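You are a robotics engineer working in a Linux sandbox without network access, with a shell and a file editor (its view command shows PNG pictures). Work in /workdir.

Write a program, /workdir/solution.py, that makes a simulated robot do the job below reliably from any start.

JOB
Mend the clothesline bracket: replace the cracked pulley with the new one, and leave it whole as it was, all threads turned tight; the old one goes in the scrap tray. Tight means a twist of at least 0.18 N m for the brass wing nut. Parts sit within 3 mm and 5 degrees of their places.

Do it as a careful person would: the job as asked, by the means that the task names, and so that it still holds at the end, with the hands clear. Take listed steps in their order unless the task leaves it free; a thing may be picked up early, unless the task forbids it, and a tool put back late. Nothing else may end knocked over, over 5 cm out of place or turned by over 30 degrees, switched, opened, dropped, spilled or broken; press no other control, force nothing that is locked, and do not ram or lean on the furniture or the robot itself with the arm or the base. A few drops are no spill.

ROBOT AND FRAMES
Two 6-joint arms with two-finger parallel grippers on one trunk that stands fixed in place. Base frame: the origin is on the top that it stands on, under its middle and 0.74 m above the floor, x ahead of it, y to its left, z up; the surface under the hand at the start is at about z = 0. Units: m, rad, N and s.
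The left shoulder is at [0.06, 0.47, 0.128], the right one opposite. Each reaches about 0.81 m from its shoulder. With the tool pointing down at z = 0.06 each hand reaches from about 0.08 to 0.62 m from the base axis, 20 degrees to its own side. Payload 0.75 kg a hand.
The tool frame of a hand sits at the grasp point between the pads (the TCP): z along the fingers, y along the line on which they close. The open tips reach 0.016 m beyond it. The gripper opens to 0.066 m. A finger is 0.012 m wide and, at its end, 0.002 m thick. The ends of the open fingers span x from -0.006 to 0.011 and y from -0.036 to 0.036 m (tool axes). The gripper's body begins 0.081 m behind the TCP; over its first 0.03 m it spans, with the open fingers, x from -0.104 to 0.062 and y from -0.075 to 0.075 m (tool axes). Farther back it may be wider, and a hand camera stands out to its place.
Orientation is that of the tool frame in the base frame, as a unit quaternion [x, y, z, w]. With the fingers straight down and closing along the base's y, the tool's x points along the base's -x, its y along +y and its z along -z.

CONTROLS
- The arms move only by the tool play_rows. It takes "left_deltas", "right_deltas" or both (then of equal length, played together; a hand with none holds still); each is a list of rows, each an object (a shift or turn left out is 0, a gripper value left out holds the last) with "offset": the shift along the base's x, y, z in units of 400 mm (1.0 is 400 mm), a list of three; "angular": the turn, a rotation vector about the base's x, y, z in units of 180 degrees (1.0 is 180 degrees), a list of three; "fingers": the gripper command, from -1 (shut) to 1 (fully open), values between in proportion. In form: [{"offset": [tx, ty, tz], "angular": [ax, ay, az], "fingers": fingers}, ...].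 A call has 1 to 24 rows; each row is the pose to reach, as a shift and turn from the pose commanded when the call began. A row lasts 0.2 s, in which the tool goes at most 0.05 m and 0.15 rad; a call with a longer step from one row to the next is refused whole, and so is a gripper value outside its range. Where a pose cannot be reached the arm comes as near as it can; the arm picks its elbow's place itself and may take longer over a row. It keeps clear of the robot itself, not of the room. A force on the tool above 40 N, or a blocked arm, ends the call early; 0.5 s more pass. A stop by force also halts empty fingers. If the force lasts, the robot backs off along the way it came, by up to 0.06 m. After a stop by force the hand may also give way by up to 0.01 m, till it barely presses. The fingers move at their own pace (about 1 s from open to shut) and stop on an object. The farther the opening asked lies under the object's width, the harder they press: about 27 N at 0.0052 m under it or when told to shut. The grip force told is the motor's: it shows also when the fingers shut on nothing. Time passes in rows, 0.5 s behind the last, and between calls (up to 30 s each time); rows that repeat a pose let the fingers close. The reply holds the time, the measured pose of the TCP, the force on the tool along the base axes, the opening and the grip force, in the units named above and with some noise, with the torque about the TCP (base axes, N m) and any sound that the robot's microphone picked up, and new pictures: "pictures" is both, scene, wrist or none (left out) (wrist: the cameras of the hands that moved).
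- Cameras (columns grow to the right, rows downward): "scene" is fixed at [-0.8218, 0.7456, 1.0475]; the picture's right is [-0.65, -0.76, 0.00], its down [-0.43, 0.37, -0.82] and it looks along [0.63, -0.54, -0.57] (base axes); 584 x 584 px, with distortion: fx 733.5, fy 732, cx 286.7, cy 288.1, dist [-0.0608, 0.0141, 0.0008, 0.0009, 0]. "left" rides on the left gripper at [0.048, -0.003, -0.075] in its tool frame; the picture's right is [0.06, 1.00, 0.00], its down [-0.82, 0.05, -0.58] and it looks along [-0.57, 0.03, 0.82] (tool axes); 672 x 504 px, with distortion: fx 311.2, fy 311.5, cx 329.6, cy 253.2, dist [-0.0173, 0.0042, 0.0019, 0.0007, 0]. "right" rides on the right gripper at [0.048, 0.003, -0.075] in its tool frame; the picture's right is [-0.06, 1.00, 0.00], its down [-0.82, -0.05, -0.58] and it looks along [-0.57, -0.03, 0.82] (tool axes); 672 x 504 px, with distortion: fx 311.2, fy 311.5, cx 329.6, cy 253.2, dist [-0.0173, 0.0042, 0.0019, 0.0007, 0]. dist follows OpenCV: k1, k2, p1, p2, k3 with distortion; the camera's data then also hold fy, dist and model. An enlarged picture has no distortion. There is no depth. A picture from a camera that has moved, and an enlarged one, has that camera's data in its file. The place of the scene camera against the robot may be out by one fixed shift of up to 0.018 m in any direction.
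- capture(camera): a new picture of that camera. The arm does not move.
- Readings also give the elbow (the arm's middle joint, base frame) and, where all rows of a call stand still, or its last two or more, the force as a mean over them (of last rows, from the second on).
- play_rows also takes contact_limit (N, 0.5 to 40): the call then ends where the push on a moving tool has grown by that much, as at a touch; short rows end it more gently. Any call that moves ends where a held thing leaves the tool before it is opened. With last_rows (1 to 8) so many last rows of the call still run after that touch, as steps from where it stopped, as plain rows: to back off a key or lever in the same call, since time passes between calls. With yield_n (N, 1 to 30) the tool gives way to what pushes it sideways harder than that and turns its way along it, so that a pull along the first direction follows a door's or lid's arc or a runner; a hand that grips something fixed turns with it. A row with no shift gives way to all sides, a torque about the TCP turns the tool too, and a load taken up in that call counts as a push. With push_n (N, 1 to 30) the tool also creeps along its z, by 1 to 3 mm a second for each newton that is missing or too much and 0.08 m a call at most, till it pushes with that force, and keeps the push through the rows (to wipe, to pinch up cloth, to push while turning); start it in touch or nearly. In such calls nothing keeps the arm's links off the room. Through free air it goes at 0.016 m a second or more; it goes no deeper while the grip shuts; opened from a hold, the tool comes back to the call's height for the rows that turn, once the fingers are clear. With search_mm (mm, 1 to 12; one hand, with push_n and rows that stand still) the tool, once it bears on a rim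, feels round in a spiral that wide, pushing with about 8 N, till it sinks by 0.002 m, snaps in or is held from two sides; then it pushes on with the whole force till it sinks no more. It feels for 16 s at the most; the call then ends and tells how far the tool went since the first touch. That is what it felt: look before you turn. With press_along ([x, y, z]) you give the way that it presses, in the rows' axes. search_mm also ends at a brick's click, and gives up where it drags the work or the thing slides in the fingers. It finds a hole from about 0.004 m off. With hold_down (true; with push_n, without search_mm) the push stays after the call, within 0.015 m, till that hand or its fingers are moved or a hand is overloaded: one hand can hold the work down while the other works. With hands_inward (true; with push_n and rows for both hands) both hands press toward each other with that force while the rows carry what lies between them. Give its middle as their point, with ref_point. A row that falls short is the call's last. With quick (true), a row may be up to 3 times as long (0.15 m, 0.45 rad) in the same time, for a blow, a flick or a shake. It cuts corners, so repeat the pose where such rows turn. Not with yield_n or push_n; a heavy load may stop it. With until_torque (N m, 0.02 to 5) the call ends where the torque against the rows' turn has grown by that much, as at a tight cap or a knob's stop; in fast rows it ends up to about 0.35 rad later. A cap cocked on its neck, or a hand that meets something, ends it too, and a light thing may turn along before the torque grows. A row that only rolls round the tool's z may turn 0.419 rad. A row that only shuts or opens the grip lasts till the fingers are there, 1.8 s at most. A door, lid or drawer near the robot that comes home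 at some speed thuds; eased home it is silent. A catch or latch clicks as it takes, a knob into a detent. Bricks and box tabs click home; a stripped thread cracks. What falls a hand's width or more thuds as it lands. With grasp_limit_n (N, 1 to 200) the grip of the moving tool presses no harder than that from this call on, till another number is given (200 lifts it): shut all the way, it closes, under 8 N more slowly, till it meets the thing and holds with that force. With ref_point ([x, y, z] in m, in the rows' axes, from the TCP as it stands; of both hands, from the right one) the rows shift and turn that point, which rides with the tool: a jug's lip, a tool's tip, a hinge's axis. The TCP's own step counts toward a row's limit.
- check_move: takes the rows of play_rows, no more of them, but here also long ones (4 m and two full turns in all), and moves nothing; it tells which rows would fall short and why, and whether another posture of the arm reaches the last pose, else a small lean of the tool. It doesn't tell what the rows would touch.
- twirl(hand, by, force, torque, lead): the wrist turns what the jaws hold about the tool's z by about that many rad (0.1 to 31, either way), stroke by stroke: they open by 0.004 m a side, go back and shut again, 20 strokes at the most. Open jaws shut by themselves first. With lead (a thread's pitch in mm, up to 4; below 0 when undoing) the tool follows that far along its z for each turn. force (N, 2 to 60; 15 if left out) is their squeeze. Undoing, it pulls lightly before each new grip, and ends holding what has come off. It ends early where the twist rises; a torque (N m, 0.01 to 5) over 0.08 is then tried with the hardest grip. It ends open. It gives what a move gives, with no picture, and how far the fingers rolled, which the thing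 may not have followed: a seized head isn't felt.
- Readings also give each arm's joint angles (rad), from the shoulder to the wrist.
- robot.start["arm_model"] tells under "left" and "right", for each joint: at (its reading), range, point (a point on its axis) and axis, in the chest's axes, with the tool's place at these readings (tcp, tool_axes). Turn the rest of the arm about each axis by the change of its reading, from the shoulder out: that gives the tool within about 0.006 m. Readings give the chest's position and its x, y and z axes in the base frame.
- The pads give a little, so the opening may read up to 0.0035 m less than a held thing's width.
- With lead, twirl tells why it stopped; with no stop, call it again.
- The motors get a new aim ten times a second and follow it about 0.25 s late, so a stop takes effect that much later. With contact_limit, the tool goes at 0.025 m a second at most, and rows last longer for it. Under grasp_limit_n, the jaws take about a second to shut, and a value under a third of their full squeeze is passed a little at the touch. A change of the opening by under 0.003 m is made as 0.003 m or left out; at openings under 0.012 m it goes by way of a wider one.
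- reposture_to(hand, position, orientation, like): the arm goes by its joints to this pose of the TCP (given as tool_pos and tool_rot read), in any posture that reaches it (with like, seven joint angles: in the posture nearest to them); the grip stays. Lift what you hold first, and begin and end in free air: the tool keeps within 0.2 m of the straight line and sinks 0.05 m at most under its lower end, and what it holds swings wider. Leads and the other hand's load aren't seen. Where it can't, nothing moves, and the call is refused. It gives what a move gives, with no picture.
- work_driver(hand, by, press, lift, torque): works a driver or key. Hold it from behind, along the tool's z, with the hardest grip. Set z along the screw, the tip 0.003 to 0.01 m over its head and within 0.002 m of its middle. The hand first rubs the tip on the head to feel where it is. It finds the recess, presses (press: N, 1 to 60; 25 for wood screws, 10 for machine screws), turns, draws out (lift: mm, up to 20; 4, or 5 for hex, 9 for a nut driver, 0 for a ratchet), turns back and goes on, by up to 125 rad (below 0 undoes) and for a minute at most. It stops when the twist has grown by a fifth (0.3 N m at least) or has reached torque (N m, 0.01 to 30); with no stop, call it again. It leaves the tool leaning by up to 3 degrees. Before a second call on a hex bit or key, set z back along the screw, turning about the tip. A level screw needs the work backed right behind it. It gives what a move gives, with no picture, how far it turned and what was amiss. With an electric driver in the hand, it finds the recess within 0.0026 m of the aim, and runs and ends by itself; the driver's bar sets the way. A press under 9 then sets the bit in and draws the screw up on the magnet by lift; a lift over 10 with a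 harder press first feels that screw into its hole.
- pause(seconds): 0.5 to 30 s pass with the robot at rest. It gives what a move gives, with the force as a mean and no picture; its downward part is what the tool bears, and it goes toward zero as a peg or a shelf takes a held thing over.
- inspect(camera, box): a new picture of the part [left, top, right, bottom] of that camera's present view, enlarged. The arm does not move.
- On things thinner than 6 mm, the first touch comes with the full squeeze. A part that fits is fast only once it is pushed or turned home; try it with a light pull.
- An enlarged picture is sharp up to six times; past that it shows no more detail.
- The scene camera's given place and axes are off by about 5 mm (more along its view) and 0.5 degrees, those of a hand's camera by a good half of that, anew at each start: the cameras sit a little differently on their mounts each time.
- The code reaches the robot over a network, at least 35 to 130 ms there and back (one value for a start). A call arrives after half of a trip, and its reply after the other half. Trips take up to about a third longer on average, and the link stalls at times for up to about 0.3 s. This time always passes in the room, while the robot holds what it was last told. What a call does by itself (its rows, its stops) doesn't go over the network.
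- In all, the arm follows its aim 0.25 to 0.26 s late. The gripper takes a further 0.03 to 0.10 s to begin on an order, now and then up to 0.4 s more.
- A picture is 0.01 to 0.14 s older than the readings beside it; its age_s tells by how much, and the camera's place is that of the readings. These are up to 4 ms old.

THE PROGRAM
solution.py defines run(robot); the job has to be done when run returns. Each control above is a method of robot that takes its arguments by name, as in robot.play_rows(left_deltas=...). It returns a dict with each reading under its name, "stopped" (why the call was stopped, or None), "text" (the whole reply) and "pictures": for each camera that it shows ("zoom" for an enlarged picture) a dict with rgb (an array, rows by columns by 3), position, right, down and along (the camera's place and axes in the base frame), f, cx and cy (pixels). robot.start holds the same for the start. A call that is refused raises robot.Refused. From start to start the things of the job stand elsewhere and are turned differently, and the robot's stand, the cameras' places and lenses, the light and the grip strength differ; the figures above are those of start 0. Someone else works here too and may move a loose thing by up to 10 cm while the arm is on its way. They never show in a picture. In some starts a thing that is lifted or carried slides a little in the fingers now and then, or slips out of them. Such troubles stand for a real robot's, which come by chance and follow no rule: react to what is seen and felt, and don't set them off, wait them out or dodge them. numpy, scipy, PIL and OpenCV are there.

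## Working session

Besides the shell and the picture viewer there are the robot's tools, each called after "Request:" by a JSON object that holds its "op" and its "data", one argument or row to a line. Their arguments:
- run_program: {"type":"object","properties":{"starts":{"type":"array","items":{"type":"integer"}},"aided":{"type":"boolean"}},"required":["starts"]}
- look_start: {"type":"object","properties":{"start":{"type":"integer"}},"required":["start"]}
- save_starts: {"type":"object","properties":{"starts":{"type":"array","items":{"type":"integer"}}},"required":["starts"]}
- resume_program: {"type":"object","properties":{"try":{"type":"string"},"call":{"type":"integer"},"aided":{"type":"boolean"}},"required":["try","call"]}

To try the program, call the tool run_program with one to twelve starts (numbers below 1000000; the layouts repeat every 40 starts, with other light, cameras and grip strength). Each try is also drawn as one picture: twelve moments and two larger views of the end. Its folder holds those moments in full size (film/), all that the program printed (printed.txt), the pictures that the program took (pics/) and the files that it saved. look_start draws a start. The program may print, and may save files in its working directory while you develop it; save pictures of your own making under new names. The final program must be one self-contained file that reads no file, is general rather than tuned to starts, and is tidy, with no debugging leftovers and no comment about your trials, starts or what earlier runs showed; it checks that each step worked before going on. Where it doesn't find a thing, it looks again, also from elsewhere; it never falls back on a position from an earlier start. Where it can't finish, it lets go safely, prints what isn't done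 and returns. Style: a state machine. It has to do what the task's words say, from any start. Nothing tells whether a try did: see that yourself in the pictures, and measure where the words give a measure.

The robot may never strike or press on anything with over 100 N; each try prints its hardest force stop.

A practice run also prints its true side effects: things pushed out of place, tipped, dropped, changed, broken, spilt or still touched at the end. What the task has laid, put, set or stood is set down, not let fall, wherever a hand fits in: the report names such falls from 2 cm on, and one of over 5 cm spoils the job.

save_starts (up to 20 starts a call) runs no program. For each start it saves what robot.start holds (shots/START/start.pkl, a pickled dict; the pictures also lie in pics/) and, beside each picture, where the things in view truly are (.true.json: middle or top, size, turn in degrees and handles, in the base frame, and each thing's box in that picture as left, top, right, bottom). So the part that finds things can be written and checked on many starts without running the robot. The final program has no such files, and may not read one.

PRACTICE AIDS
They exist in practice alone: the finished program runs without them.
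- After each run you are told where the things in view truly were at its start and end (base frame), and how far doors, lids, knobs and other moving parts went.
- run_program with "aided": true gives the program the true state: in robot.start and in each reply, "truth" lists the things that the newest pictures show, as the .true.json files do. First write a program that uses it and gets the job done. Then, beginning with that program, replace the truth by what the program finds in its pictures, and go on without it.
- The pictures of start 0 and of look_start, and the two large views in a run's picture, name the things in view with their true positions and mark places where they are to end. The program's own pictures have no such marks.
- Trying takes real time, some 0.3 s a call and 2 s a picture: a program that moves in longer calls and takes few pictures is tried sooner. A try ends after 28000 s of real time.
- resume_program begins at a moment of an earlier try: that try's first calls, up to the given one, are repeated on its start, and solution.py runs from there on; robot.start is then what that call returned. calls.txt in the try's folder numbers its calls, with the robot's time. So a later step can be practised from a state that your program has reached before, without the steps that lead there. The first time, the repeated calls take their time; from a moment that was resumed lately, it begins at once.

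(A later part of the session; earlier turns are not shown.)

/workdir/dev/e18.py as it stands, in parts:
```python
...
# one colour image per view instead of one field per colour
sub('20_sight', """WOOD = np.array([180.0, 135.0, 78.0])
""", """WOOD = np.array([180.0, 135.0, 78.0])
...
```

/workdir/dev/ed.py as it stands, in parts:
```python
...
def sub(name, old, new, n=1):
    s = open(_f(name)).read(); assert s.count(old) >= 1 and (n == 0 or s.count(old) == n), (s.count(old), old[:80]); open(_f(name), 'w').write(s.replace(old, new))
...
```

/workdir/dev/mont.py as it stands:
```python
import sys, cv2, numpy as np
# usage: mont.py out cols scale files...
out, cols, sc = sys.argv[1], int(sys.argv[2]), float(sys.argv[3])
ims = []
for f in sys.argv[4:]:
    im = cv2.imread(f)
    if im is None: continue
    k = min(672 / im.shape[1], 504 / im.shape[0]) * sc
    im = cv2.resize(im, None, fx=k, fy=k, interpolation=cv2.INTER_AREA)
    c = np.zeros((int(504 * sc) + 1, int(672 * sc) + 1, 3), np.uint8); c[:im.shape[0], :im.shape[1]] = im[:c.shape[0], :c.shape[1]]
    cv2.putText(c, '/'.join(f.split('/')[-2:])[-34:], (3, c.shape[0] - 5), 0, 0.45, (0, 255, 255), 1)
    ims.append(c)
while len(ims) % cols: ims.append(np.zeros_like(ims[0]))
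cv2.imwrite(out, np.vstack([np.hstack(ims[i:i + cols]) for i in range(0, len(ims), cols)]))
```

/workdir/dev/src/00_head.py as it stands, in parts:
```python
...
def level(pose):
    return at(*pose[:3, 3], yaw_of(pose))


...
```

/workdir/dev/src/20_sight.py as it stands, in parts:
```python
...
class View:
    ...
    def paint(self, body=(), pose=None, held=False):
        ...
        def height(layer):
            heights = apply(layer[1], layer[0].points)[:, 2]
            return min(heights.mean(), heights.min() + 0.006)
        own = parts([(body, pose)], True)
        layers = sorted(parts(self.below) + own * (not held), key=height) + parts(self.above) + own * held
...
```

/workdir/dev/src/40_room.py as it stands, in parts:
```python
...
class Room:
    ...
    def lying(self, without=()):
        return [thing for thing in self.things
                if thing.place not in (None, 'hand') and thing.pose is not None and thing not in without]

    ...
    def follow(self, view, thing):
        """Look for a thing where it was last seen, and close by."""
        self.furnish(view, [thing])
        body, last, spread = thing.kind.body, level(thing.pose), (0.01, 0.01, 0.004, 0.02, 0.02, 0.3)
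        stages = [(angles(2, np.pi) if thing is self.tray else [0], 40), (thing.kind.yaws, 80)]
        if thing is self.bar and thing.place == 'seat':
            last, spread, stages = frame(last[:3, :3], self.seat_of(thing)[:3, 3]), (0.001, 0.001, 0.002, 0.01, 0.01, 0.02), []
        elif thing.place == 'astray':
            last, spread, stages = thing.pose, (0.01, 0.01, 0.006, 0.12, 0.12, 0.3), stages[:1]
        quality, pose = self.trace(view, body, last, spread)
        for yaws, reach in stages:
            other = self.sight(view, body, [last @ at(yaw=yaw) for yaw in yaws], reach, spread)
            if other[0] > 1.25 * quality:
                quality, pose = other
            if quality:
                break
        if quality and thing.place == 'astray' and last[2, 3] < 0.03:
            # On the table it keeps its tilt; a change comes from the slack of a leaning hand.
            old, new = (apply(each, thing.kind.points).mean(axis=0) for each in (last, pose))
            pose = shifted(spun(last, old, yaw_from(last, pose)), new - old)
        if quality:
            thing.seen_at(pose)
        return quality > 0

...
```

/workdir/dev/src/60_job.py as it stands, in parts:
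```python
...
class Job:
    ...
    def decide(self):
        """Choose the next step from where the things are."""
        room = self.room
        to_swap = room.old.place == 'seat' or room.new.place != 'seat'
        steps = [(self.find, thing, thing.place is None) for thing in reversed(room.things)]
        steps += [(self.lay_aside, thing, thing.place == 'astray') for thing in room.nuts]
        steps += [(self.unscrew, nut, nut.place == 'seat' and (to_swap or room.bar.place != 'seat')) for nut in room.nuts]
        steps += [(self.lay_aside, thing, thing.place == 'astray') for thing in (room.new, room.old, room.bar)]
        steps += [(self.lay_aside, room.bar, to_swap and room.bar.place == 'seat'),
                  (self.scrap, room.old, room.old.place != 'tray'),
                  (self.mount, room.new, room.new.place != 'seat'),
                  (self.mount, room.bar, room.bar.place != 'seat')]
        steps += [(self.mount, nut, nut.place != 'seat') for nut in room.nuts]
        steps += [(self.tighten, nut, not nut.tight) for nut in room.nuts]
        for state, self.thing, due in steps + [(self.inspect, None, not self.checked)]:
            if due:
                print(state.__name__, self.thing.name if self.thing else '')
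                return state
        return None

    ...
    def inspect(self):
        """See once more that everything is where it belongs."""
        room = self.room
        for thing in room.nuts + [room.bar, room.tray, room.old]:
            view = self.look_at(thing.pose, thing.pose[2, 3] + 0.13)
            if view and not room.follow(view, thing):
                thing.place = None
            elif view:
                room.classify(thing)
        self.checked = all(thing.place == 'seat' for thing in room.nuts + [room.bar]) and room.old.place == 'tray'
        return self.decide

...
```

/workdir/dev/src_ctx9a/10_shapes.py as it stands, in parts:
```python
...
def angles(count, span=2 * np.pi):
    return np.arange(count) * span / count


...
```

```bash
cd /workdir/dev; r=../runs/040_start253; python3 mont.py /tmp/m.jpg 2 0.9 $r/v0424_hold.jpg $r/v0434_follow_FAIL.jpg $r/v0441_follow_FAIL.jpg $r/v0449_follow_FAIL.jpg; awk -v a=415 -v b=441 '$1>=a && $1<=b' ../runs/040_start255/dbg.txt | cut -c1-200 | grep -v 'align\|check' | head -30
```

```text
 416  848.5  plan put left 0.25 [201.2, 101.8, 78.2] y90 t-15.0 [0. 0. 1.] 0.1s
 417  848.5  plan put left 0.25 [201.2, 106.2, 77.0] y-90 t-15.0 [0. 0. 1.] 0.1s
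 418  848.5  plan put left 1.26 [199.7, 104.6, 77.5] y113 t-30.0 [0. 0. 1.] 0.1s
 418  848.5  plan transfer left 2.35 [156.1, 33.0, 19.2] y162 t-15.0 [-0.25  0.08  0.97] 1.6s
 419  848.5   route right [[170, -197, 79], [250, -400, 300], [250, -400, 300]] 0.5s
 421  855.3   route left [[250, 400, 300], [138, 39, 92], [138, 39, 92]] 0.5s
 423  859.6   follow new pulley True ['0.96/95', '0.97/96'] [154.8, 28.5, -2.2] y-3 t1.2 d [-2.1, -4.2, -2.2] tool [3.3, -9.8, 95.2] 
 426  871.3    settle 3 [148.0, 31.0, 42.1] y154 t-14.1 [0.5, -1.2, -0.6] F [0.1, -2.8, -1.4]
 427  871.3   follow new pulley True ['0.97/127', '0.99/129'] [153.6, 29.9, -1.3] y-4 t1.6 d [-1.2, 1.4, 0.9] tool [5.1, 2.5, 43.1] 
 430  882.9    settle 3 [153.3, 30.3, 17.9] y153 t-13.7 [-5.9, -1.2, 0.2] F [-4.2, 0.6, 15.5]
 431  882.9   follow new pulley True ['0.97/132', '0.96/131'] [156.1, 26.1, -1.0] y-10 t1.5 d [2.5, -3.7, 0.3] tool [-4.4, 1.7, 20.7] 
 433  888.2    play left 9 {'contact_limit': 22} [147.5, 36.6, 42.7] F [1.5, 0.8, -3.7] Tz 0.02 w 0.0537 
 433  888.2    shift [-12.3, 3.9, 48.3] -> [-0.8, 13.4, 25.5] F [1.5, 0.8, -3.7] w 0.0537 True
 434  888.2   hold new pulley False ['0.58/90', '0.42/79', '0.58/90', '0.40/59', '0.13/26'] [-4.4, 1.7, 20.7] y163 t-14.7 w 0.0537 at [158.1, 44.0, 23.9] y-9 t3.7 
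 435  888.2  plan put left 0.38 [195.1, 110.5, 77.9] y96 t-14.7 [0. 0. 1.] 0.1s
 436  888.2   route left [[137, 33, 180], [195, 110, 180], [195, 110, 135]] 1.0s
 440  895.1   hold new pulley True ['0.21/19', '0.04/5', '0.73/60'] [-5.7, 0.3, 24.4] y153 t-49.7 w 0.0535 at [205.9, 104.5, 105.1] y-61 t35.7 
 440  895.1    offset [8.2, 3.2, 46.1]
```

View /tmp/m.jpg

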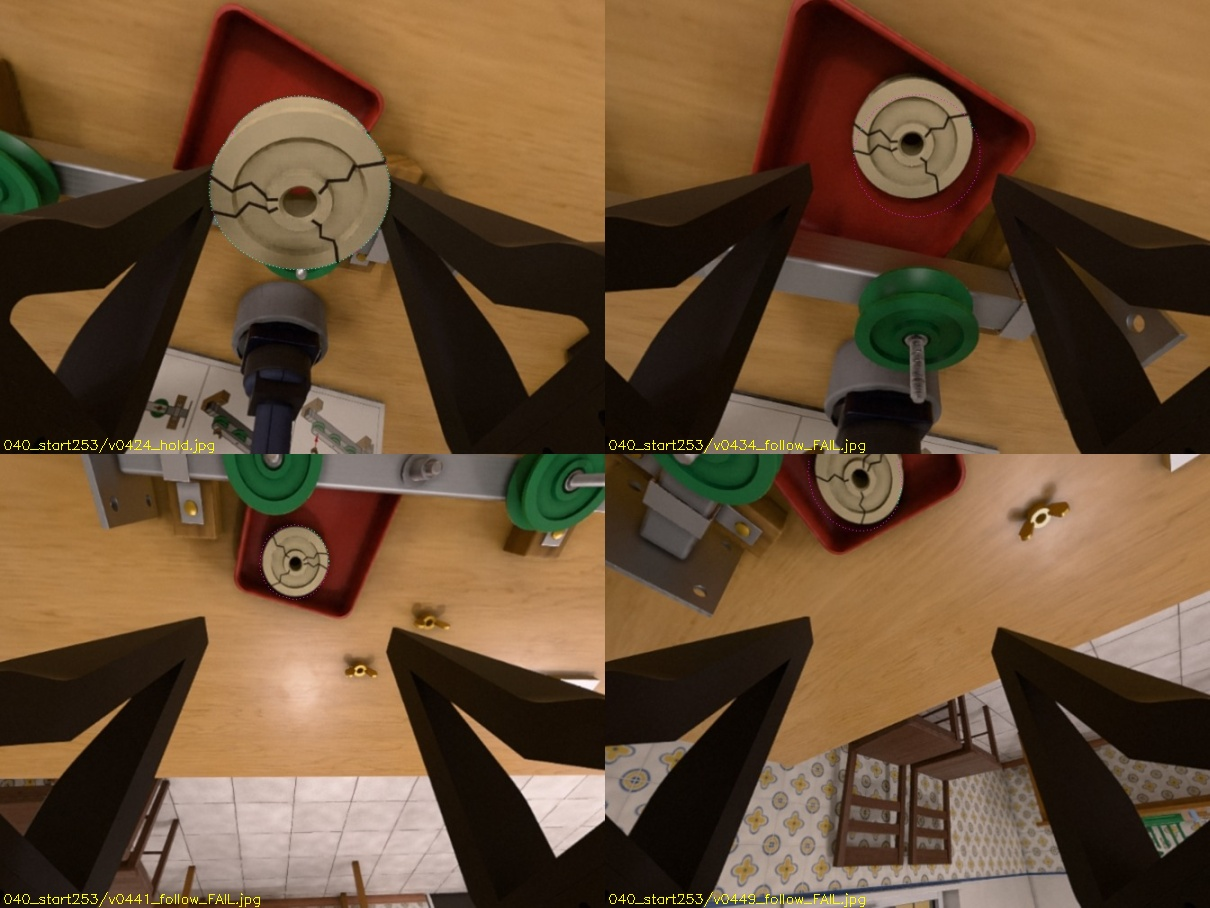

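```bash
cd /workdir/runs; grep -E 'scrap tray|##' 040_start253/dbg.txt | head -16 | cut -c1-190; echo; for d in 040_start* 035_start*; do echo $d $(grep -E '(follow|search) scrap tray True' $d/dbg.txt | sed -E 's/.*[]0-9] \[[-0-9.]+, [-0-9.]+, ([-0-9.]+)\] y.*/\1/' | tr '\n' ' '); done; cd ../dev; python3 scan.py 040 | cut -c1-300
```

```text
  36   47.0   search scrap tray True table 0.95/42 [174.9, 39.9, -2.0] y166 t0.0 
  36   47.0 ## unscrew wing nut
 164  327.4 ## unscrew wing nut
 328  704.5 ## lay_aside keeper bar
 356  753.1 ## scrap cracked pulley
 361  758.1   follow scrap tray True ['0.96/88', '0.94/75', '0.69/51'] [175.8, 32.3, 2.5] y166 t0.2 d [0.9, -7.5, 4.5] tool [42.5, 58.9, 103.3] 
 364  766.4   follow scrap tray True ['0.94/60', '0.69/51', '0.68/52'] [174.0, 30.2, 3.9] y166 t0.3 d [-1.7, -2.2, 1.4] tool [35.9, 58.4, 62.4] 
 366  771.2   follow scrap tray True ['0.91/73', '0.70/64', '0.72/63'] [172.9, 27.1, 7.1] y166 t0.6 d [-1.1, -3.0, 3.2] tool [35.4, 58.5, 29.7] 
 368  775.6   follow scrap tray True ['0.90/73', '0.70/65', '0.70/62'] [172.7, 25.2, 9.3] y166 t0.5 d [-0.2, -1.9, 2.2] tool [33.9, 58.1, 29.9] 
 370  779.9   follow scrap tray True ['0.96/77', '0.69/64', '0.33/29'] [170.7, 21.1, 12.0] y165 t0.5 d [-2.0, -4.1, 2.7] tool [37.0, 58.2, 27.1] 
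 376  790.1   follow scrap tray True ['1.00/76', '1.00/76', '1.00/75'] [197.1, 34.0, 14.2] y165 t0.2 d [1.4, 2.2, 1.6] tool [36.1, 55.7, 70.7] 
 376  790.1 ## scrap cracked pulley
 423  841.2   follow scrap tray True ['0.80/90', '0.80/90', '0.77/92'] [196.8, 38.0, 14.5] y165 t0.2 d [-0.4, 4.0, 0.3] tool [-18.2, -13.3, 122.4] 
 434  867.7 ## scrap: the cracked pulley is not where it was
 436  873.4 ## find cracked pulley
 595 1097.1 ## find: the cracked pulley is not in sight

040_start251 -2.0 -0.2 -3.3
040_start252 -2.0 0.1 0.1
040_start253 -2.0 2.5 3.9 7.1 9.3 12.0 14.2 14.5
040_start254 -2.0 3.7 3.7
040_start255 -2.0 0.2 0.2
040_start256 -2.0 0.9 0.5
040_start257 -2.0 3.0 1.4
040_start258 -2.0 0.1 -0.4 0.5
040_start259 -2.0 0.8 0.4 -0.4
040_start260 -2.0 4.4 3.9 3.1
040_start261 -2.0 0.2 0.4 0.8
040_start262 -2.0 -2.8 -2.5 1.3 7.3 12.2 15.2 -2.8 1.3
035_start240 -2.0 0.3 1.2
035_start241 -2.0 1.7 2.2
035_start242 -2.0 -2.3 0.8
035_start243 -2.0 1.6 1.7 -0.9
035_start244 -2.0 1.3 1.8 -4.8
035_start245 -2.0 -0.6 -0.7 -1.1
035_start246 -2.0 0.3 -1.2
035_start247 -2.0 1.9 2.1 2.5
035_start248 -2.0 1.0 0.9 1.9
035_start249 -2.0
035_start250 -2.0 0.9 0.5
035_start251 -2.0 -1.1 -1.3
040_start251 
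040_start252 bump@264 unscrew wing n [-0.9, 0.6, 6.5]; bump@888 tighten wing n [-0.1, -1.1, -4.8]
040_start253 FAIL@434 follow cracked; FAIL@441 follow cracked; FAIL@445 follow cracked; FAIL@449 follow cracked; FAIL@458 follow cracked; FAIL@462 follow cracked; FAIL@466 follow cracked; FAIL@475 follow cracked; FAIL@481 follow cracked; FAIL@487 follow cracked; FAIL@491 follow cracked; FAIL@497 fol
040_start254 
040_start255 bump@430 mount new pull [-5.9, -1.2, 0.2]; FAIL@434 hold new; FAIL@458 hold new
040_start256 FAIL@493 follow wing
040_start257 bump@868 tighten wing n [0.5, -2.6, -3.7]
040_start258 
040_start259 bump@785 tighten wing n [-0.7, -2.9, -2.8]
040_start260 
040_start261 bump@384 scrap cracked  [-0.0, 1.9, -3.6]; slide@494 keeper [0.5, 0.0, -0.2] t-5
040_start262 FAIL@572 follow wing
```

```bash
cd /workdir/runs; for d in 040_start*; do echo $d $(awk '/## mount (keeper|new)/{on=1;printf "/ ";next} /##/{on=0} on && /offset/{printf "%s%s%s ", $4,$5,$6} on && /search_mm/{printf "| "} END{print ""}' $d/dbg.txt); done
```

```text
040_start251 / / [0.9,-1.7,54.2] [0.0,0.1,31.8] | [0.1,2.1,-2.0] / [3.8,-0.6,54.9] [0.4,-0.5,29.3] [-0.3,-0.0,30.1] | [-0.2,-1.2,1.3]
040_start252 / [3.8,-0.8,57.8] [0.7,4.0,30.2] [1.4,1.0,32.4] [1.5,-0.4,33.5] [-0.8,-0.5,33.4] | [-0.2,1.7,0.2] / [1.2,-2.6,55.0] [-0.4,-1.9,28.8] [-1.9,-1.5,29.9] [-0.2,1.2,29.4] [0.8,0.9,31.4] | [-0.8,-1.0,0.6]
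040_start253
040_start254 / / [3.5,1.5,62.8] [0.0,0.9,34.0] | [-0.1,2.5,0.2] / [2.6,-3.7,51.1] [0.8,-0.8,29.9] [0.2,-0.5,30.9] | [0.4,-1.2,1.0]
040_start255 / [8.2,3.2,46.1] [-1.4,-0.5,28.3] [-0.7,-0.9,33.4] [0.5,1.1,34.2] [2.7,0.0,32.8] | / [2.8,-1.0,59.0] [-4.3,5.5,35.8] [-0.2,-0.0,33.6] | [0.9,-0.5,20.1] | [0.3,2.3,1.2] / [4.7,-0.9,50.6] [1.3,1.3,31.0] [-0.2,0.5,30.3] | [0.4,-0.1,5.9]
040_start256 / [2.4,-0.0,58.4] [0.2,-0.8,32.2] | [0.1,-2.5,0.8] / / / [3.2,-1.2,60.5] [0.4,2.8,31.1] [-0.2,1.2,30.4] [0.1,0.3,30.9] | [0.1,0.2,5.4]
040_start257 / / [3.7,6.6,59.7] [0.3,0.7,34.3] | [0.0,1.7,0.2] / [4.9,1.9,60.9] [0.5,-1.0,31.2] [-1.2,-0.2,30.8] [-0.4,-1.0,29.9] [0.8,-0.2,30.9] | [0.1,-0.9,1.0]
040_start258 / / [-3.9,3.4,57.6] [-0.1,-0.7,33.3] | [-0.1,-2.3,0.7] / [0.4,-1.8,55.4] [-1.4,0.7,29.6] [-0.4,0.6,30.9] | [0.3,0.3,1.1]
040_start259 / [5.5,0.8,54.8] [-0.4,1.0,32.7] [-0.1,0.6,32.6] | [0.4,1.0,-3.8] / [4.1,-3.6,53.2] [-0.5,1.5,33.7] [0.3,-0.6,30.5] | [0.8,-0.7,13.4] | [-0.4,-1.1,0.9]
040_start260 / / [4.8,0.4,53.6] [-0.6,1.8,32.6] [-0.8,1.0,33.4] [-0.2,0.8,32.9] | [-0.5,1.9,-3.6] / [-3.6,-2.0,52.8] [-0.0,-0.1,28.5] | [-0.1,-1.3,1.7]
040_start261 / [6.1,-3.3,50.4] [0.6,-0.3,32.8] | [0.6,0.7,-3.1] / [-0.8,-0.6,54.2] [0.7,-1.6,31.4] [-0.8,0.8,31.8] [0.3,0.2,30.1] | [1.0,-0.1,14.2] | [-0.0,-0.3,1.8]
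040_start262 / / / [5.2,-1.8,57.9] [-9.9,3.3,32.5] [-0.2,-0.2,32.9] | [-0.1,1.9,1.5] / [2.5,1.7,54.5] [-0.4,-1.7,30.4] [-0.5,0.3,30.9] | [-0.5,1.0,1.0]
```

```bash
cd /workdir/dev; cat > e19.py <<'E'
from ed import *
sub('20_sight', """            return min(heights.mean(), heights.min() + 0.006)
""", """            return -1 if layer[0].colour == 'red' else min(heights.mean(), heights.min() + 0.006)     # things lie in the tray
""")
sub('40_room', """        body, last, spread = thing.kind.body, level(thing.pose), (0.01, 0.01, 0.004, 0.02, 0.02, 0.3)
        stages = [(angles(2, np.pi) if thing is self.tray else [0], 40), (thing.kind.yaws, 80)]
        if thing is self.bar and thing.place == 'seat':
""", """        body, last, is_round = thing.kind.body, level(thing.pose), len(thing.kind.yaws) == 1
        spread, stages = (0.01, 0.01, 0.004, 0.02, 0.02, 0.001 if is_round else 0.3), [([0], 40), (thing.kind.yaws, 80)]
        if thing is self.tray:
            # From close by, too little of it shows to tell its height.
            last[2, 3], spread, stages[0] = 0, (0.01, 0.01, 0.002, 0.02, 0.02, 0.3), (angles(2, np.pi), 40)
        elif thing is self.bar and thing.place == 'seat':
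""")
sub('60_job', """        steps = [(self.find, thing, thing.place is None) for thing in reversed(room.things)]
""", """        lost = room.old if self.troubles['find', room.old] >= 2 else None       # the bracket can be mended without it
        steps = [(self.find, thing, thing.place is None and thing is not lost) for thing in reversed(room.things)]
""")
sub('60_job', "(self.scrap, room.old, room.old.place != 'tray'),", "(self.scrap, room.old, room.old.place not in ('tray', None)),")
sub('60_job', """        for thing in room.nuts + [room.bar, room.tray, room.old]:
            view""", """        for thing in room.lying([room.new]):
            view""")
sub('60_job', """        self.checked = all(thing.place == 'seat' for thing in room.nuts + [room.bar]) and room.old.place == 'tray'
""", """        self.checked = all(thing.place == 'seat' for thing in room.nuts + [room.bar])
""")
E
python3 e19.py; grep -n "def inspect" -A14 src/60_job.py; grep -n "def classify" -A12 src/40_room.py
```

```text
200:    def inspect(self):
201-        """See once more that everything is where it belongs."""
202-        room = self.room
203-        for thing in room.lying([room.new]):
204-            view = self.look_at(thing.pose, thing.pose[2, 3] + 0.13)
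205-            if view and not room.follow(view, thing):
206-                thing.place = None
207-            elif view:
208-                room.classify(thing)
209-        self.checked = all(thing.place == 'seat' for thing in room.nuts + [room.bar])
210-        return self.decide
211-
212-    def recover(self):
213-        """Get both hands free and clear, and forget the place of the loose thing that gave trouble."""
214-        for arm in self.arms:
42:    def classify(self, thing):
43-        """Tell from a thing's pose whether it is on its seat, in the tray, on the table or astray."""
44-        thing.place = 'table' if thing.pose[2, 3] < 0.025 and tilt_of(thing.pose) < 0.2 else 'astray'
45-        if thing is self.tray or tilt_of(thing.pose) > 0.3:
46-            return
47-        offset = self.offset(thing)
48-        if np.hypot(*offset[:2]) < 0.008 and -0.008 < offset[2] < (0.012 if thing.kind is NUT else 0.006):
49-            thing.place = 'seat'
50-        elif thing is self.old and (abs(apply(inverse(self.tray.pose), thing.pose[:3, 3])) < [0.032, 0.028, 0.012]).all():
51-            thing.place = 'tray'
52-
53-    def lying(self, without=()):
54-        return [thing for thing in self.things
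```

```bash
cd /workdir/dev; sed -i 's/for thing in room.lying(\[room.new\]):/for thing in reversed(room.lying([room.new])):/' src/60_job.py; ./build.sh 1 8
```

```text
1771 ../solution.py
```

Request:
{"op": "run_program", "data": {
  "starts": [263,264,265,266,267,270,274,276,293,295,301,302]
}}

```text
start 263: the program ran to its end; ended at 1811 s after 968 calls; force stops 0; side effects: none; picture: runs/041_start263/film.png
truly, at the start (base frame, m): pulley middle [0.195, 0.085, 0.068], turned -90.0 degrees; pulley middle [0.046, -0.121, 0.009], turned 92.0 degrees; pulley middle [0.195, -0.095, 0.068], turned -90.0 degrees; keeper bar middle [0.195, -0.005, 0.083], turned -90.0 degrees; brass wing nut middle [0.195, 0.085, 0.099], turned -90.0 degrees; brass wing nut middle [0.195, -0.095, 0.099], turned -90.0 degrees; cracked pulley middle [0.195, -0.005, 0.068], turned -90.0 degrees; scrap tray top [0.17, -0.019, 0.004], turned 34.0 degrees; leaflet middle [0.435, 0.138, 0.133], turned -88.0 degrees; scrap tray middle [0.17, -0.019, 0.014], turned 34.0 degrees
truly, at the end (base frame, m): pulley middle [0.195, 0.085, 0.068], turned -90.0 degrees; pulley middle [0.195, -0.005, 0.068], turned 104.0 degrees; pulley middle [0.195, -0.095, 0.068], turned -90.0 degrees; keeper bar middle [0.195, -0.005, 0.083], turned -90.0 degrees; brass wing nut middle [0.195, 0.085, 0.099], turned 37.0 degrees; brass wing nut middle [0.195, -0.095, 0.099], turned 53.0 degrees; cracked pulley middle [0.147, -0.013, 0.013], turned 170.0 degrees; scrap tray top [0.154, -0.011, 0.004], turned 33.0 degrees; leaflet middle [0.435, 0.138, 0.133], turned -88.0 degrees
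348 lay_aside: the keeper bar slipped in the fingers
968 Done: the bracket is mended.
calls 968 time 1810.7

start 264: the program ran to its end; ended at 1738 s after 852 calls; force stops 0; side effects: none; picture: runs/041_start264/film.png
truly, at the start (base frame, m): pulley middle [0.295, 0.085, 0.068], turned -90.0 degrees; pulley middle [0.184, -0.207, 0.009], turned -145.0 degrees; pulley middle [0.295, -0.095, 0.068], turned -90.0 degrees; keeper bar middle [0.295, -0.005, 0.083], turned -90.0 degrees; brass wing nut middle [0.295, 0.085, 0.099], turned -90.0 degrees; brass wing nut middle [0.295, -0.095, 0.099], turned -90.0 degrees; cracked pulley middle [0.295, -0.005, 0.068], turned -90.0 degrees; scrap tray top [0.204, -0.002, 0.004], turned 154.0 degrees; scrap tray middle [0.204, -0.002, 0.014], turned 154.0 degrees; leaflet middle [0.538, -0.09, 0.133], turned -80.0 degrees
truly, at the end (base frame, m): pulley middle [0.295, 0.085, 0.068], turned -90.0 degrees; pulley middle [0.295, -0.005, 0.068], turned -31.0 degrees; pulley middle [0.295, -0.095, 0.068], turned -90.0 degrees; keeper bar middle [0.295, -0.004, 0.083], turned -90.0 degrees; brass wing nut middle [0.295, 0.085, 0.099], turned -133.0 degrees; brass wing nut middle [0.295, -0.095, 0.099], turned 52.0 degrees; cracked pulley middle [0.204, -0.001, 0.013], turned -116.0 degrees; scrap tray top [0.204, -0.002, 0.004], turned 154.0 degrees
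162 unscrew: the wing nut slipped in the fingers
852 Done: the bracket is mended.
calls 852 time 1737.4

start 265: the program ran to its end; ended at 1675 s after 838 calls; force stops 0; side effects: none; picture: runs/041_start265/film.png
truly, at the start (base frame, m): pulley middle [0.145, -0.065, 0.068], turned -90.0 degrees; pulley middle [-0.08, -0.122, 0.009], turned 19.0 degrees; pulley middle [0.145, -0.245, 0.068], turned -90.0 degrees; keeper bar middle [0.145, -0.155, 0.083], turned -90.0 degrees; brass wing nut middle [0.145, -0.065, 0.099], turned -90.0 degrees; brass wing nut middle [0.145, -0.245, 0.099], turned -90.0 degrees; cracked pulley middle [0.145, -0.155, 0.068], turned -90.0 degrees; scrap tray top [0.18, 0.145, 0.004], turned -86.0 degrees; leaflet middle [0.454, -0.245, 0.133], turned -103.0 degrees
truly, at the end (base frame, m): pulley middle [0.145, -0.065, 0.068], turned -90.0 degrees; pulley middle [0.145, -0.155, 0.068], turned -25.0 degrees; pulley middle [0.145, -0.245, 0.068], turned -90.0 degrees; keeper bar middle [0.146, -0.156, 0.083], turned -90.0 degrees; brass wing nut middle [0.145, -0.065, 0.099], turned 55.0 degrees; brass wing nut middle [0.145, -0.245, 0.099], turned 54.0 degrees; cracked pulley middle [0.179, 0.152, 0.013], turned 177.0 degrees; scrap tray top [0.179, 0.15, 0.004], turned -86.0 degrees; leaflet middle [0.454, -0.245, 0.133], turned -103.0 degrees; scrap tray middle [0.179, 0.15, 0.014], turned -86.0 degrees
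838 Done: the bracket is mended.
calls 838 time 1674.5

start 266: the program ran to its end; ended at 1639 s after 832 calls; force stops 0; side effects: none; picture: runs/041_start266/film.png
truly, at the start (base frame, m): pulley middle [0.105, -0.035, 0.068], turned 90.0 degrees; pulley middle [0.228, 0.064, 0.009], turned -143.0 degrees; pulley middle [0.105, 0.145, 0.068], turned 90.0 degrees; keeper bar middle [0.105, 0.055, 0.083], turned 90.0 degrees; brass wing nut middle [0.105, -0.035, 0.099], turned 90.0 degrees; brass wing nut middle [0.105, 0.145, 0.099], turned 90.0 degrees; cracked pulley middle [0.105, 0.055, 0.068], turned 90.0 degrees; scrap tray top [0.07, -0.245, 0.004], turned 94.0 degrees; scrap tray middle [0.07, -0.245, 0.014], turned 94.0 degrees
truly, at the end (base frame, m): pulley middle [0.105, -0.035, 0.068], turned 90.0 degrees; pulley middle [0.105, 0.055, 0.068], turned -51.0 degrees; pulley middle [0.105, 0.145, 0.068], turned 90.0 degrees; keeper bar middle [0.104, 0.056, 0.083], turned 90.0 degrees; brass wing nut middle [0.105, -0.035, 0.099], turned -129.0 degrees; brass wing nut middle [0.105, 0.145, 0.099], turned -126.0 degrees; cracked pulley middle [0.069, -0.247, 0.013], turned -175.0 degrees; scrap tray top [0.07, -0.245, 0.004], turned 94.0 degrees; scrap tray middle [0.07, -0.245, 0.014], turned 94.0 degrees
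456 mount: the wing nut is not where it was
832 Done: the bracket is mended.
calls 832 time 1638.2

start 267: the program ran to its end; ended at 1851 s after 957 calls; force stops 0; side effects: none; picture: runs/041_start267/film.png
truly, at the start (base frame, m): pulley middle [0.195, -0.015, 0.068], turned -90.0 degrees; pulley middle [0.146, -0.093, 0.009], turned -64.0 degrees; pulley middle [0.195, -0.195, 0.068], turned -90.0 degrees; keeper bar middle [0.195, -0.105, 0.083], turned -90.0 degrees; brass wing nut middle [0.195, -0.015, 0.099], turned -90.0 degrees; brass wing nut middle [0.195, -0.195, 0.099], turned -90.0 degrees; cracked pulley middle [0.195, -0.105, 0.068], turned -90.0 degrees; scrap tray top [0.23, 0.195, 0.004], turned -86.0 degrees; leaflet middle [0.428, 0.033, 0.133], turned -94.0 degrees; scrap tray middle [0.23, 0.195, 0.014], turned -86.0 degrees
truly, at the end (base frame, m): pulley middle [0.195, -0.015, 0.068], turned -90.0 degrees; pulley middle [0.195, -0.105, 0.068], turned 104.0 degrees; pulley middle [0.195, -0.195, 0.068], turned -90.0 degrees; keeper bar middle [0.195, -0.106, 0.083], turned -90.0 degrees; brass wing nut middle [0.195, -0.015, 0.099], turned 53.0 degrees; brass wing nut middle [0.195, -0.195, 0.099], turned 50.0 degrees; cracked pulley middle [0.232, 0.198, 0.013], turned -176.0 degrees; scrap tray top [0.23, 0.198, 0.004], turned -86.0 degrees; scrap tray middle [0.23, 0.198, 0.014], turned -86.0 degrees
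437 mount: the new pulley does not show in the fingers
957 Done: the bracket is mended.
calls 957 time 1850.7

start 270: the program ran to its end; ended at 2069 s after 972 calls; force stops 0; side effects: none; picture: runs/041_start270/film.png
truly, at the start (base frame, m): pulley middle [0.295, 0.085, 0.068], turned -90.0 degrees; pulley middle [0.265, -0.268, 0.009], turned 25.0 degrees; pulley middle [0.295, -0.095, 0.068], turned -90.0 degrees; keeper bar middle [0.295, -0.005, 0.083], turned -90.0 degrees; brass wing nut middle [0.295, 0.085, 0.099], turned -90.0 degrees; brass wing nut middle [0.295, -0.095, 0.099], turned -90.0 degrees; cracked pulley middle [0.295, -0.005, 0.068], turned -90.0 degrees; leaflet middle [0.544, -0.021, 0.133], turned -94.0 degrees; scrap tray middle [0.324, 0.043, 0.014], turned 128.0 degrees
truly, at the end (base frame, m): pulley middle [0.295, 0.085, 0.068], turned -90.0 degrees; pulley middle [0.295, -0.005, 0.068], turned -69.0 degrees; pulley middle [0.295, -0.095, 0.068], turned -90.0 degrees; keeper bar middle [0.295, -0.006, 0.083], turned -90.0 degrees; brass wing nut middle [0.295, 0.085, 0.099], turned 56.0 degrees; brass wing nut middle [0.295, -0.095, 0.099], turned 49.0 degrees; cracked pulley middle [0.367, 0.034, 0.013], turned -15.0 degrees; scrap tray top [0.352, 0.041, 0.004], turned 128.0 degrees
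972 Done: the bracket is mended.
calls 972 time 2068.4

start 274: the program ran to its end; ended at 1875 s after 891 calls; force stops 0; side effects: none; picture: runs/041_start274/film.png
truly, at the start (base frame, m): pulley middle [0.205, -0.085, 0.068], turned 90.0 degrees; pulley middle [0.223, 0.234, 0.009], turned 84.0 degrees; pulley middle [0.205, 0.095, 0.068], turned 90.0 degrees; keeper bar middle [0.205, 0.005, 0.083], turned 90.0 degrees; brass wing nut middle [0.205, -0.085, 0.099], turned 90.0 degrees; brass wing nut middle [0.205, 0.095, 0.099], turned 90.0 degrees; cracked pulley middle [0.205, 0.005, 0.068], turned 90.0 degrees; scrap tray top [0.158, 0.002, 0.004], turned -154.0 degrees; scrap tray middle [0.158, 0.002, 0.014], turned -154.0 degrees
truly, at the end (base frame, m): pulley middle [0.205, -0.085, 0.068], turned 90.0 degrees; pulley middle [0.205, 0.005, 0.068], turned 105.0 degrees; pulley middle [0.205, 0.095, 0.068], turned 90.0 degrees; keeper bar middle [0.205, 0.005, 0.083], turned 90.0 degrees; brass wing nut middle [0.205, -0.085, 0.099], turned 42.0 degrees; brass wing nut middle [0.205, 0.095, 0.099], turned -126.0 degrees; cracked pulley middle [0.146, -0.006, 0.013], turned -3.0 degrees; scrap tray top [0.158, 0.002, 0.004], turned -154.0 degrees
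891 Done: the bracket is mended.
calls 891 time 1874.3

start 276: the program ran to its end; ended at 1779 s after 851 calls; force stops 0; side effects: none; picture: runs/041_start276/film.png
truly, at the start (base frame, m): pulley middle [0.195, -0.015, 0.068], turned -90.0 degrees; pulley middle [0.145, -0.024, 0.009], turned 161.0 degrees; pulley middle [0.195, -0.195, 0.068], turned -90.0 degrees; keeper bar middle [0.195, -0.105, 0.083], turned -90.0 degrees; brass wing nut middle [0.195, -0.015, 0.099], turned -90.0 degrees; brass wing nut middle [0.195, -0.195, 0.099], turned -90.0 degrees; cracked pulley middle [0.195, -0.105, 0.068], turned -90.0 degrees; scrap tray top [0.23, 0.195, 0.004], turned -86.0 degrees; leaflet middle [0.507, -0.201, 0.133], turned -75.0 degrees; scrap tray middle [0.23, 0.195, 0.014], turned -86.0 degrees
truly, at the end (base frame, m): pulley middle [0.195, -0.015, 0.068], turned -90.0 degrees; pulley middle [0.195, -0.105, 0.068], turned -129.0 degrees; pulley middle [0.195, -0.195, 0.068], turned -90.0 degrees; keeper bar middle [0.196, -0.106, 0.083], turned -90.0 degrees; brass wing nut middle [0.195, -0.015, 0.099], turned 42.0 degrees; brass wing nut middle [0.195, -0.195, 0.099], turned 53.0 degrees; cracked pulley middle [0.232, 0.198, 0.013], turned -175.0 degrees; scrap tray top [0.23, 0.195, 0.004], turned -86.0 degrees; scrap tray middle [0.23, 0.195, 0.014], turned -86.0 degrees; leaflet middle [0.507, -0.201, 0.133], turned -75.0 degrees
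851 Done: the bracket is mended.
calls 851 time 1778.8

start 293: the program ran to its end; ended at 2052 s after 980 calls; force stops 0; side effects: none; picture: runs/041_start293/film.png
truly, at the start (base frame, m): pulley middle [0.155, 0.015, 0.068], turned 90.0 degrees; pulley middle [0.01, 0.338, 0.009], turned 63.0 degrees; pulley middle [0.155, 0.195, 0.068], turned 90.0 degrees; keeper bar middle [0.155, 0.105, 0.083], turned 90.0 degrees; brass wing nut middle [0.155, 0.015, 0.099], turned 90.0 degrees; brass wing nut middle [0.155, 0.195, 0.099], turned 90.0 degrees; cracked pulley middle [0.155, 0.105, 0.068], turned 90.0 degrees; scrap tray top [0.173, 0.037, 0.004], turned -14.0 degrees; scrap tray middle [0.173, 0.037, 0.014], turned -14.0 degrees
truly, at the end (base frame, m): pulley middle [0.155, 0.015, 0.068], turned 90.0 degrees; pulley middle [0.155, 0.105, 0.068], turned 87.0 degrees; pulley middle [0.155, 0.195, 0.068], turned 90.0 degrees; keeper bar middle [0.155, 0.105, 0.083], turned 90.0 degrees; brass wing nut middle [0.155, 0.015, 0.099], turned -140.0 degrees; brass wing nut middle [0.155, 0.195, 0.099], turned -128.0 degrees; cracked pulley middle [0.213, 0.041, 0.013], turned -173.0 degrees; scrap tray top [0.199, 0.047, 0.004], turned -14.0 degrees
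518 mount: the keeper bar slipped in the fingers
980 Done: the bracket is mended.
calls 980 time 2052.2

start 295: the program ran to its end; ended at 1719 s after 858 calls; force stops 0; side effects: none; picture: runs/041_start295/film.png
truly, at the start (base frame, m): pulley middle [0.205, 0.015, 0.068], turned 90.0 degrees; pulley middle [0.16, 0.034, 0.009], turned -82.0 degrees; pulley middle [0.205, 0.195, 0.068], turned 90.0 degrees; keeper bar middle [0.205, 0.105, 0.083], turned 90.0 degrees; brass wing nut middle [0.205, 0.015, 0.099], turned 90.0 degrees; brass wing nut middle [0.205, 0.195, 0.099], turned 90.0 degrees; cracked pulley middle [0.205, 0.105, 0.068], turned 90.0 degrees; scrap tray top [0.17, -0.195, 0.004], turned 94.0 degrees; scrap tray middle [0.17, -0.195, 0.014], turned 94.0 degrees
truly, at the end (base frame, m): pulley middle [0.205, 0.015, 0.068], turned 90.0 degrees; pulley middle [0.205, 0.105, 0.068], turned -165.0 degrees; pulley middle [0.205, 0.195, 0.068], turned 90.0 degrees; keeper bar middle [0.204, 0.106, 0.083], turned 90.0 degrees; brass wing nut middle [0.205, 0.015, 0.099], turned -140.0 degrees; brass wing nut middle [0.205, 0.195, 0.099], turned -126.0 degrees; cracked pulley middle [0.171, -0.198, 0.013], turned -175.0 degrees; scrap tray top [0.17, -0.2, 0.004], turned 94.0 degrees; scrap tray middle [0.17, -0.2, 0.014], turned 94.0 degrees
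858 Done: the bracket is mended.
calls 858 time 1718.7

start 301: the program ran to its end; ended at 1902 s after 911 calls; force stops 0; side effects: none; picture: runs/041_start301/film.png
truly, at the start (base frame, m): pulley middle [0.195, -0.015, 0.068], turned -90.0 degrees; pulley middle [0.237, -0.096, 0.009], turned 169.0 degrees; pulley middle [0.195, -0.195, 0.068], turned -90.0 degrees; keeper bar middle [0.195, -0.105, 0.083], turned -90.0 degrees; brass wing nut middle [0.195, -0.015, 0.099], turned -90.0 degrees; brass wing nut middle [0.195, -0.195, 0.099], turned -90.0 degrees; cracked pulley middle [0.195, -0.105, 0.068], turned -90.0 degrees; scrap tray top [0.23, 0.195, 0.004], turned -86.0 degrees; leaflet middle [0.532, -0.12, 0.133], turned -81.0 degrees; scrap tray middle [0.23, 0.195, 0.014], turned -86.0 degrees
truly, at the end (base frame, m): pulley middle [0.195, -0.015, 0.068], turned -90.0 degrees; pulley middle [0.195, -0.105, 0.068], turned 78.0 degrees; pulley middle [0.195, -0.195, 0.068], turned -90.0 degrees; keeper bar middle [0.195, -0.106, 0.083], turned -90.0 degrees; brass wing nut middle [0.195, -0.015, 0.099], turned 36.0 degrees; brass wing nut middle [0.195, -0.195, 0.099], turned 49.0 degrees; cracked pulley middle [0.229, 0.201, 0.013], turned -175.0 degrees; scrap tray top [0.23, 0.195, 0.004], turned -86.0 degrees; scrap tray middle [0.23, 0.195, 0.014], turned -86.0 degrees
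911 Done: the bracket is mended.
calls 911 time 1901.1

start 302: the program ran to its end; ended at 1791 s after 872 calls; force stops 0; side effects: none; picture: runs/041_start302/film.png
truly, at the start (base frame, m): pulley middle [0.155, -0.035, 0.068], turned 90.0 degrees; pulley middle [0.236, 0.277, 0.009], turned 1.0 degrees; pulley middle [0.155, 0.145, 0.068], turned 90.0 degrees; keeper bar middle [0.155, 0.055, 0.083], turned 90.0 degrees; brass wing nut middle [0.155, -0.035, 0.099], turned 90.0 degrees; brass wing nut middle [0.155, 0.145, 0.099], turned 90.0 degrees; cracked pulley middle [0.155, 0.055, 0.068], turned 90.0 degrees; scrap tray middle [0.134, 0.027, 0.014], turned 16.0 degrees
truly, at the end (base frame, m): pulley middle [0.155, -0.035, 0.068], turned 90.0 degrees; pulley middle [0.155, 0.055, 0.068], turned -2.0 degrees; pulley middle [0.155, 0.145, 0.068], turned 90.0 degrees; keeper bar middle [0.155, 0.056, 0.083], turned 90.0 degrees; brass wing nut middle [0.155, -0.035, 0.099], turned 39.0 degrees; brass wing nut middle [0.155, 0.145, 0.099], turned -129.0 degrees; cracked pulley middle [0.1, 0.034, 0.013], turned -8.0 degrees; scrap tray top [0.108, 0.036, 0.004], turned 17.0 degrees
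872 Done: the bracket is mended.
calls 872 time 1790.1
```

```bash
cd /workdir/dev; cp -r src src_ctx9b; python3 scan.py 041 | cut -c1-300; cd ../runs; w() { awk -v a=$2 -v b=$3 '$1>=a && $1<=b' 041_start$1/dbg.txt | grep -v 'align\|check\|route\|plan put' | cut -c1-190; echo; }; w 263 343 365; w 264 158 185; w 267 418 450; w 293 512 535
```

```text
041_start263 slide@514 new pu [0.1, 0.2, 3.8] t0; bump@517 mount new pull [1.1, 0.6, -4.7]; slide@518 new pu [-0.5, -0.1, -3.7] t-1; slide@554 keeper [0.1, 0.0, 2.7] t-0; slide@573 keeper [-2.0, 0.0, -2.6] t0
041_start264 slide@455 keeper [0.0, -0.1, 3.4] t0; bump@458 mount keeper b [0.7, -0.3, -5.1]; slide@468 keeper [-1.2, 0.0, -2.2] t-0
041_start265 
041_start266 FAIL@456 follow wing
041_start267 slide@426 new pu [1.4, 0.1, -0.7] t-11; FAIL@437 hold new; slide@506 new pu [2.8, 0.0, -1.8] t-11
041_start270 slide@496 new pu [-0.6, 0.0, -0.6] t-6; bump@528 mount keeper b [0.2, -0.1, -5.1]
041_start274 
041_start276 slide@422 new pu [1.1, 0.2, -0.6] t-9
041_start293 
041_start295 bump@361 scrap cracked  [-1.5, -2.3, -3.6]; FAIL@420 hold new
041_start301 
041_start302 
 343  714.5   hold keeper bar True ['0.89/229'] [2.2, -0.0, 19.5] y0 t-0.5 w 0.0239 at [202.1, -1.2, 116.3] y90 t1.5 
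 348  722.7    play right 4 {} [393.6, -262.7, 79.0] F [0.8, 0.1, 2.1] Tz -0.03 w 0.0 ['heard: thud', 'stopped in row 4 (right hand): the held thing left the tool; the commanded pose is now 
 348  722.7 ## lay_aside: the keeper bar slipped in the fingers
 350  725.9    rise in tool axes [0.5, -1.2, -41.6] F [-0.7, 0.1, -3.6]
 350  725.9 ## find keeper bar
 354  730.1   search keeper bar True table 0.45/55 [404.3, -257.8, 0.0] y85 t0.0 
 358  734.6   search keeper bar True table 0.77/30 [405.5, -257.9, 0.0] y85 t0.0 
 358  734.6 ## scrap cracked pulley
 359  734.6  plan drag left 1.12 [125.8, -44.8, 30.0] y-56 t0.0 [0. 0. 1.] 0.1s
 360  734.6  plan drag right 0.52 [128.3, -48.6, 30.0] y124 t0.0 [0. 0. 1.] 0.1s
 365  744.4   follow scrap tray True ['0.97/62', '0.97/62', '0.80/55'] [177.9, -13.8, -1.3] y33 t0.6 d [2.6, 0.5, 0.7] tool [2.6, 56.4, 112.2] 

 160  327.2   hold wing nut True ['0.91/109'] [0.5, -0.1, 20.1] y22 t-0.9 w 0.0124 at [325.1, -256.4, 61.3] y-91 t2.2 
 162  333.6    play right 14 {} [315.7, -252.1, 53.1] F [0.9, 1.4, -0.8] Tz 0.07 w 0.0 ['stopped in row 9 (right hand): the held thing left the tool; the commanded pose is now the measured o
 162  333.6 ## unscrew: the wing nut slipped in the fingers
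 164  337.0    rise in tool axes [2.5, 3.6, -42.5] F [-0.5, 0.3, -3.7]
 164  337.0 ## find wing nut
 168  342.2   search wing nut True table 0.16/13 [326.0, -256.7, 0.0] y-90 t0.0 
 172  367.6   search wing nut True table 0.00/0 [326.0, -254.1, 0.0] y-91 t0.0 
 172  367.6 ## unscrew wing nut
 173  367.6  plan strokes left 2.96 [302.0, 82.0, 108.0] y45 t0.0 [0. 0. 1.] 0.8s
 178  390.9   follow wing nut True ['0.92/73', '0.92/73'] [304.0, 82.9, 87.3] y90 t0.8 d [-0.1, -0.4, -0.7] tool [-9.2, 5.9, 96.1] 
 182  403.5    settle 3 [304.0, 80.6, 134.0] y90 t0.0 [-0.2, 0.4, -1.0] F [2.2, -3.2, -1.5]
 183  403.5   follow wing nut True ['0.94/90', '0.94/90'] [304.2, 83.0, 88.7] y91 t0.4 d [0.3, 0.6, 1.4] tool [0.5, 2.5, 43.7] 

 420  802.6    settle 3 [199.7, -107.9, 111.4] y-91 t-15.4 [0.1, -0.0, -0.5] F [0.9, 2.9, -0.5]
 421  802.6   hold new pulley True ['0.76/112'] [5.3, -0.0, 18.6] y180 t-16.1 w 0.0546 at [199.0, -109.4, 91.8] y89 t1.0 
 421  802.6    offset [-0.3, -1.5, 32.8]
 423  810.4    settle 2 [199.3, -107.9, 111.4] y-91 t-16.1 [-0.1, -0.1, -0.5] F [-0.1, 1.3, 0.1]
 424  810.4   hold new pulley True ['0.78/114'] [5.3, -0.0, 18.6] y180 t-16.1 w 0.0546 at [199.2, -108.0, 91.5] y89 t0.2 
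 424  810.4    offset [-0.1, -0.2, 32.5]
 425  815.5    play right 2 {'push_n': 8, 'search_mm': 5} [192.8, -99.3, 96.3] F [0.0, -0.1, 2.7] Tz -0.01 w 0.0544 ['the right tool went since the first touch: [-0.0003, -0.0004, -0.0097]',
 426  815.5   hold new pulley True ['0.77/110'] [6.7, 0.1, 17.9] y-179 t-27.3 w 0.0544 at [198.9, -108.1, 77.0] y88 t10.3 
 426  815.5    offset [-0.2, -0.2, 18.0]
 427  821.1    play right 2 {'push_n': 8, 'search_mm': 5} [192.8, -100.5, 90.4] F [0.4, 0.4, 3.1] Tz 0.01 w 0.0544 ['the right tool went since the first touch: [-0.0002, -0.0013, -0.0055]', 
 428  821.1   hold new pulley True ['0.77/117'] [7.0, 0.2, 17.7] y-179 t-30.5 w 0.0544 at [198.5, -110.4, 71.4] y88 t13.4 
 428  821.1    offset [-0.5, -2.4, 12.4]
 429  823.2    shift [0.0, 0.0, 29.6] -> [-1.1, -2.9, 21.4] F [-0.4, -0.4, -4.3] w 0.0544 True
 432  833.8    settle 3 [198.6, -111.0, 110.8] y-89 t-30.5 [1.0, -0.6, -0.2] F [1.1, 2.3, -0.9]
 433  833.8   hold new pulley True ['0.67/109'] [6.9, 0.2, 17.8] y-179 t-30.4 w 0.0544 at [200.1, -108.5, 91.8] y89 t0.6 
 433  833.8    offset [1.1, -0.5, 32.8]
 436  844.7    settle 3 [198.7, -111.0, 110.9] y-89 t-30.4 [-0.4, 0.1, -0.0] F [0.6, 0.4, 0.0]
 437  844.7   hold new pulley False ['0.64/105', '0.62/106', '0.10/10', '0.22/42', '0.39/35'] [6.9, 0.2, 17.8] y-179 t-30.4 w 0.0544 at [198.5, -107.8, 92.0] y89 t0.3 
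 437  844.7 ## mount: the new pulley does not show in the fingers
 438  847.4    play right 3 {'contact_limit': 22} [195.0, -104.7, 136.2] F [1.2, 0.7, -3.5] Tz 0.02 w 0.0544 
 438  847.4    rise in tool axes [-11.0, -1.2, -21.5] F [1.2, 0.7, -3.5]
 444  851.8   hold new pulley True ['0.82/130'] [7.1, 0.2, 17.6] y-178 t-30.9 w 0.0544 at [104.6, -71.1, 56.9] y88 t0.7 
 445  855.8    settle 1 [98.6, -75.1, 52.7] y-88 t-30.9 [1.4, -0.7, 1.0] F [-1.4, 0.6, -1.1]
 447  863.0    settle 2 [98.6, -75.1, 25.4] y-88 t-30.9 [-0.2, -0.7, -0.8] F [0.1, 1.0, -2.0]
 448  864.2    shift [-0.0, -0.0, -8.0] -> [-0.0, 3.0, -2.3] F [-1.0, 1.5, 2.4] w 0.0544 True
 449  866.2    play right 6 {'contact_limit': 1} [95.0, -67.9, 19.8] F [0.2, 3.0, 0.4] Tz 0.0 w 0.0544 ['stopped in row 6 (right hand): the force on the tool changed by as much as was asked;
 449  866.2    shift [-0.0, -0.0, -6.0] -> [-0.6, 0.8, -4.1] F [0.2, 3.0, 0.4] w 0.0544 False

 512 1033.3    settle 3 [355.6, 302.3, 37.5] y90 t-0.6 [-0.7, 0.4, -1.5] F [0.2, -1.3, -1.7]
 513 1033.3   follow keeper bar True ['1.00/240', '1.00/240', '0.75/188', '0.63/156', '0.79/192'] [355.0, 304.7, 0.4] y-90 t0.8 d [-0.7, 0.3, -1.0] tool [2.3, 0.0, 35.6] 
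 515 1041.5    settle 2 [354.8, 302.6, 18.5] y90 t-0.8 [1.1, 0.3, 0.2] F [-0.8, 0.5, -0.8]
 516 1041.5   follow keeper bar True ['1.00/261', '1.00/261', '0.79/209', '0.74/191', '0.75/203'] [354.8, 304.7, 0.3] y-90 t0.9 d [-0.2, 0.1, -0.1] tool [2.1, -1.3, 18.4] 
 518 1047.0    play left 9 {'contact_limit': 22} [354.2, 303.2, 58.6] F [-0.5, 0.5, -0.4] Tz -0.05 w 0.0 ['stopped in row 9 (left hand): the held thing left the tool; the commanded pose is n
 518 1047.0 ## mount: the keeper bar slipped in the fingers
 520 1050.4    rise in tool axes [0.2, -1.3, -44.1] F [0.5, 0.2, -3.4]
 520 1050.4 ## find keeper bar
 524 1054.9   search keeper bar True table 0.39/51 [355.4, 305.4, 0.0] y-88 t0.0 
 528 1060.8   search keeper bar True table 0.71/201 [353.7, 305.8, 0.0] y-88 t0.0 
 528 1060.8 ## mount keeper bar
 532 1060.8  plan transfer left 0.08 [353.7, 303.5, 18.0] y92 t-0.0 [0. 0. 1.] 0.2s
 535 1069.3   follow keeper bar True ['1.00/188', '0.73/149', '1.00/188', '0.65/141', '1.00/188'] [353.5, 304.5, 1.1] y-88 t0.6 d [-0.2, -1.3, 1.1] tool [4.6, -2.8, 93.3] 
```

```bash
cd /workdir/dev; r=../runs/041_start267; python3 mont.py /tmp/m.jpg 2 0.9 $r/v0421_hold.jpg $r/v0437_hold_FAIL.jpg ../runs/041_start295/v0420_hold_FAIL.jpg ../runs/035_start243/v0384_hold_FAIL.jpg
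```

```text
(no output)
```

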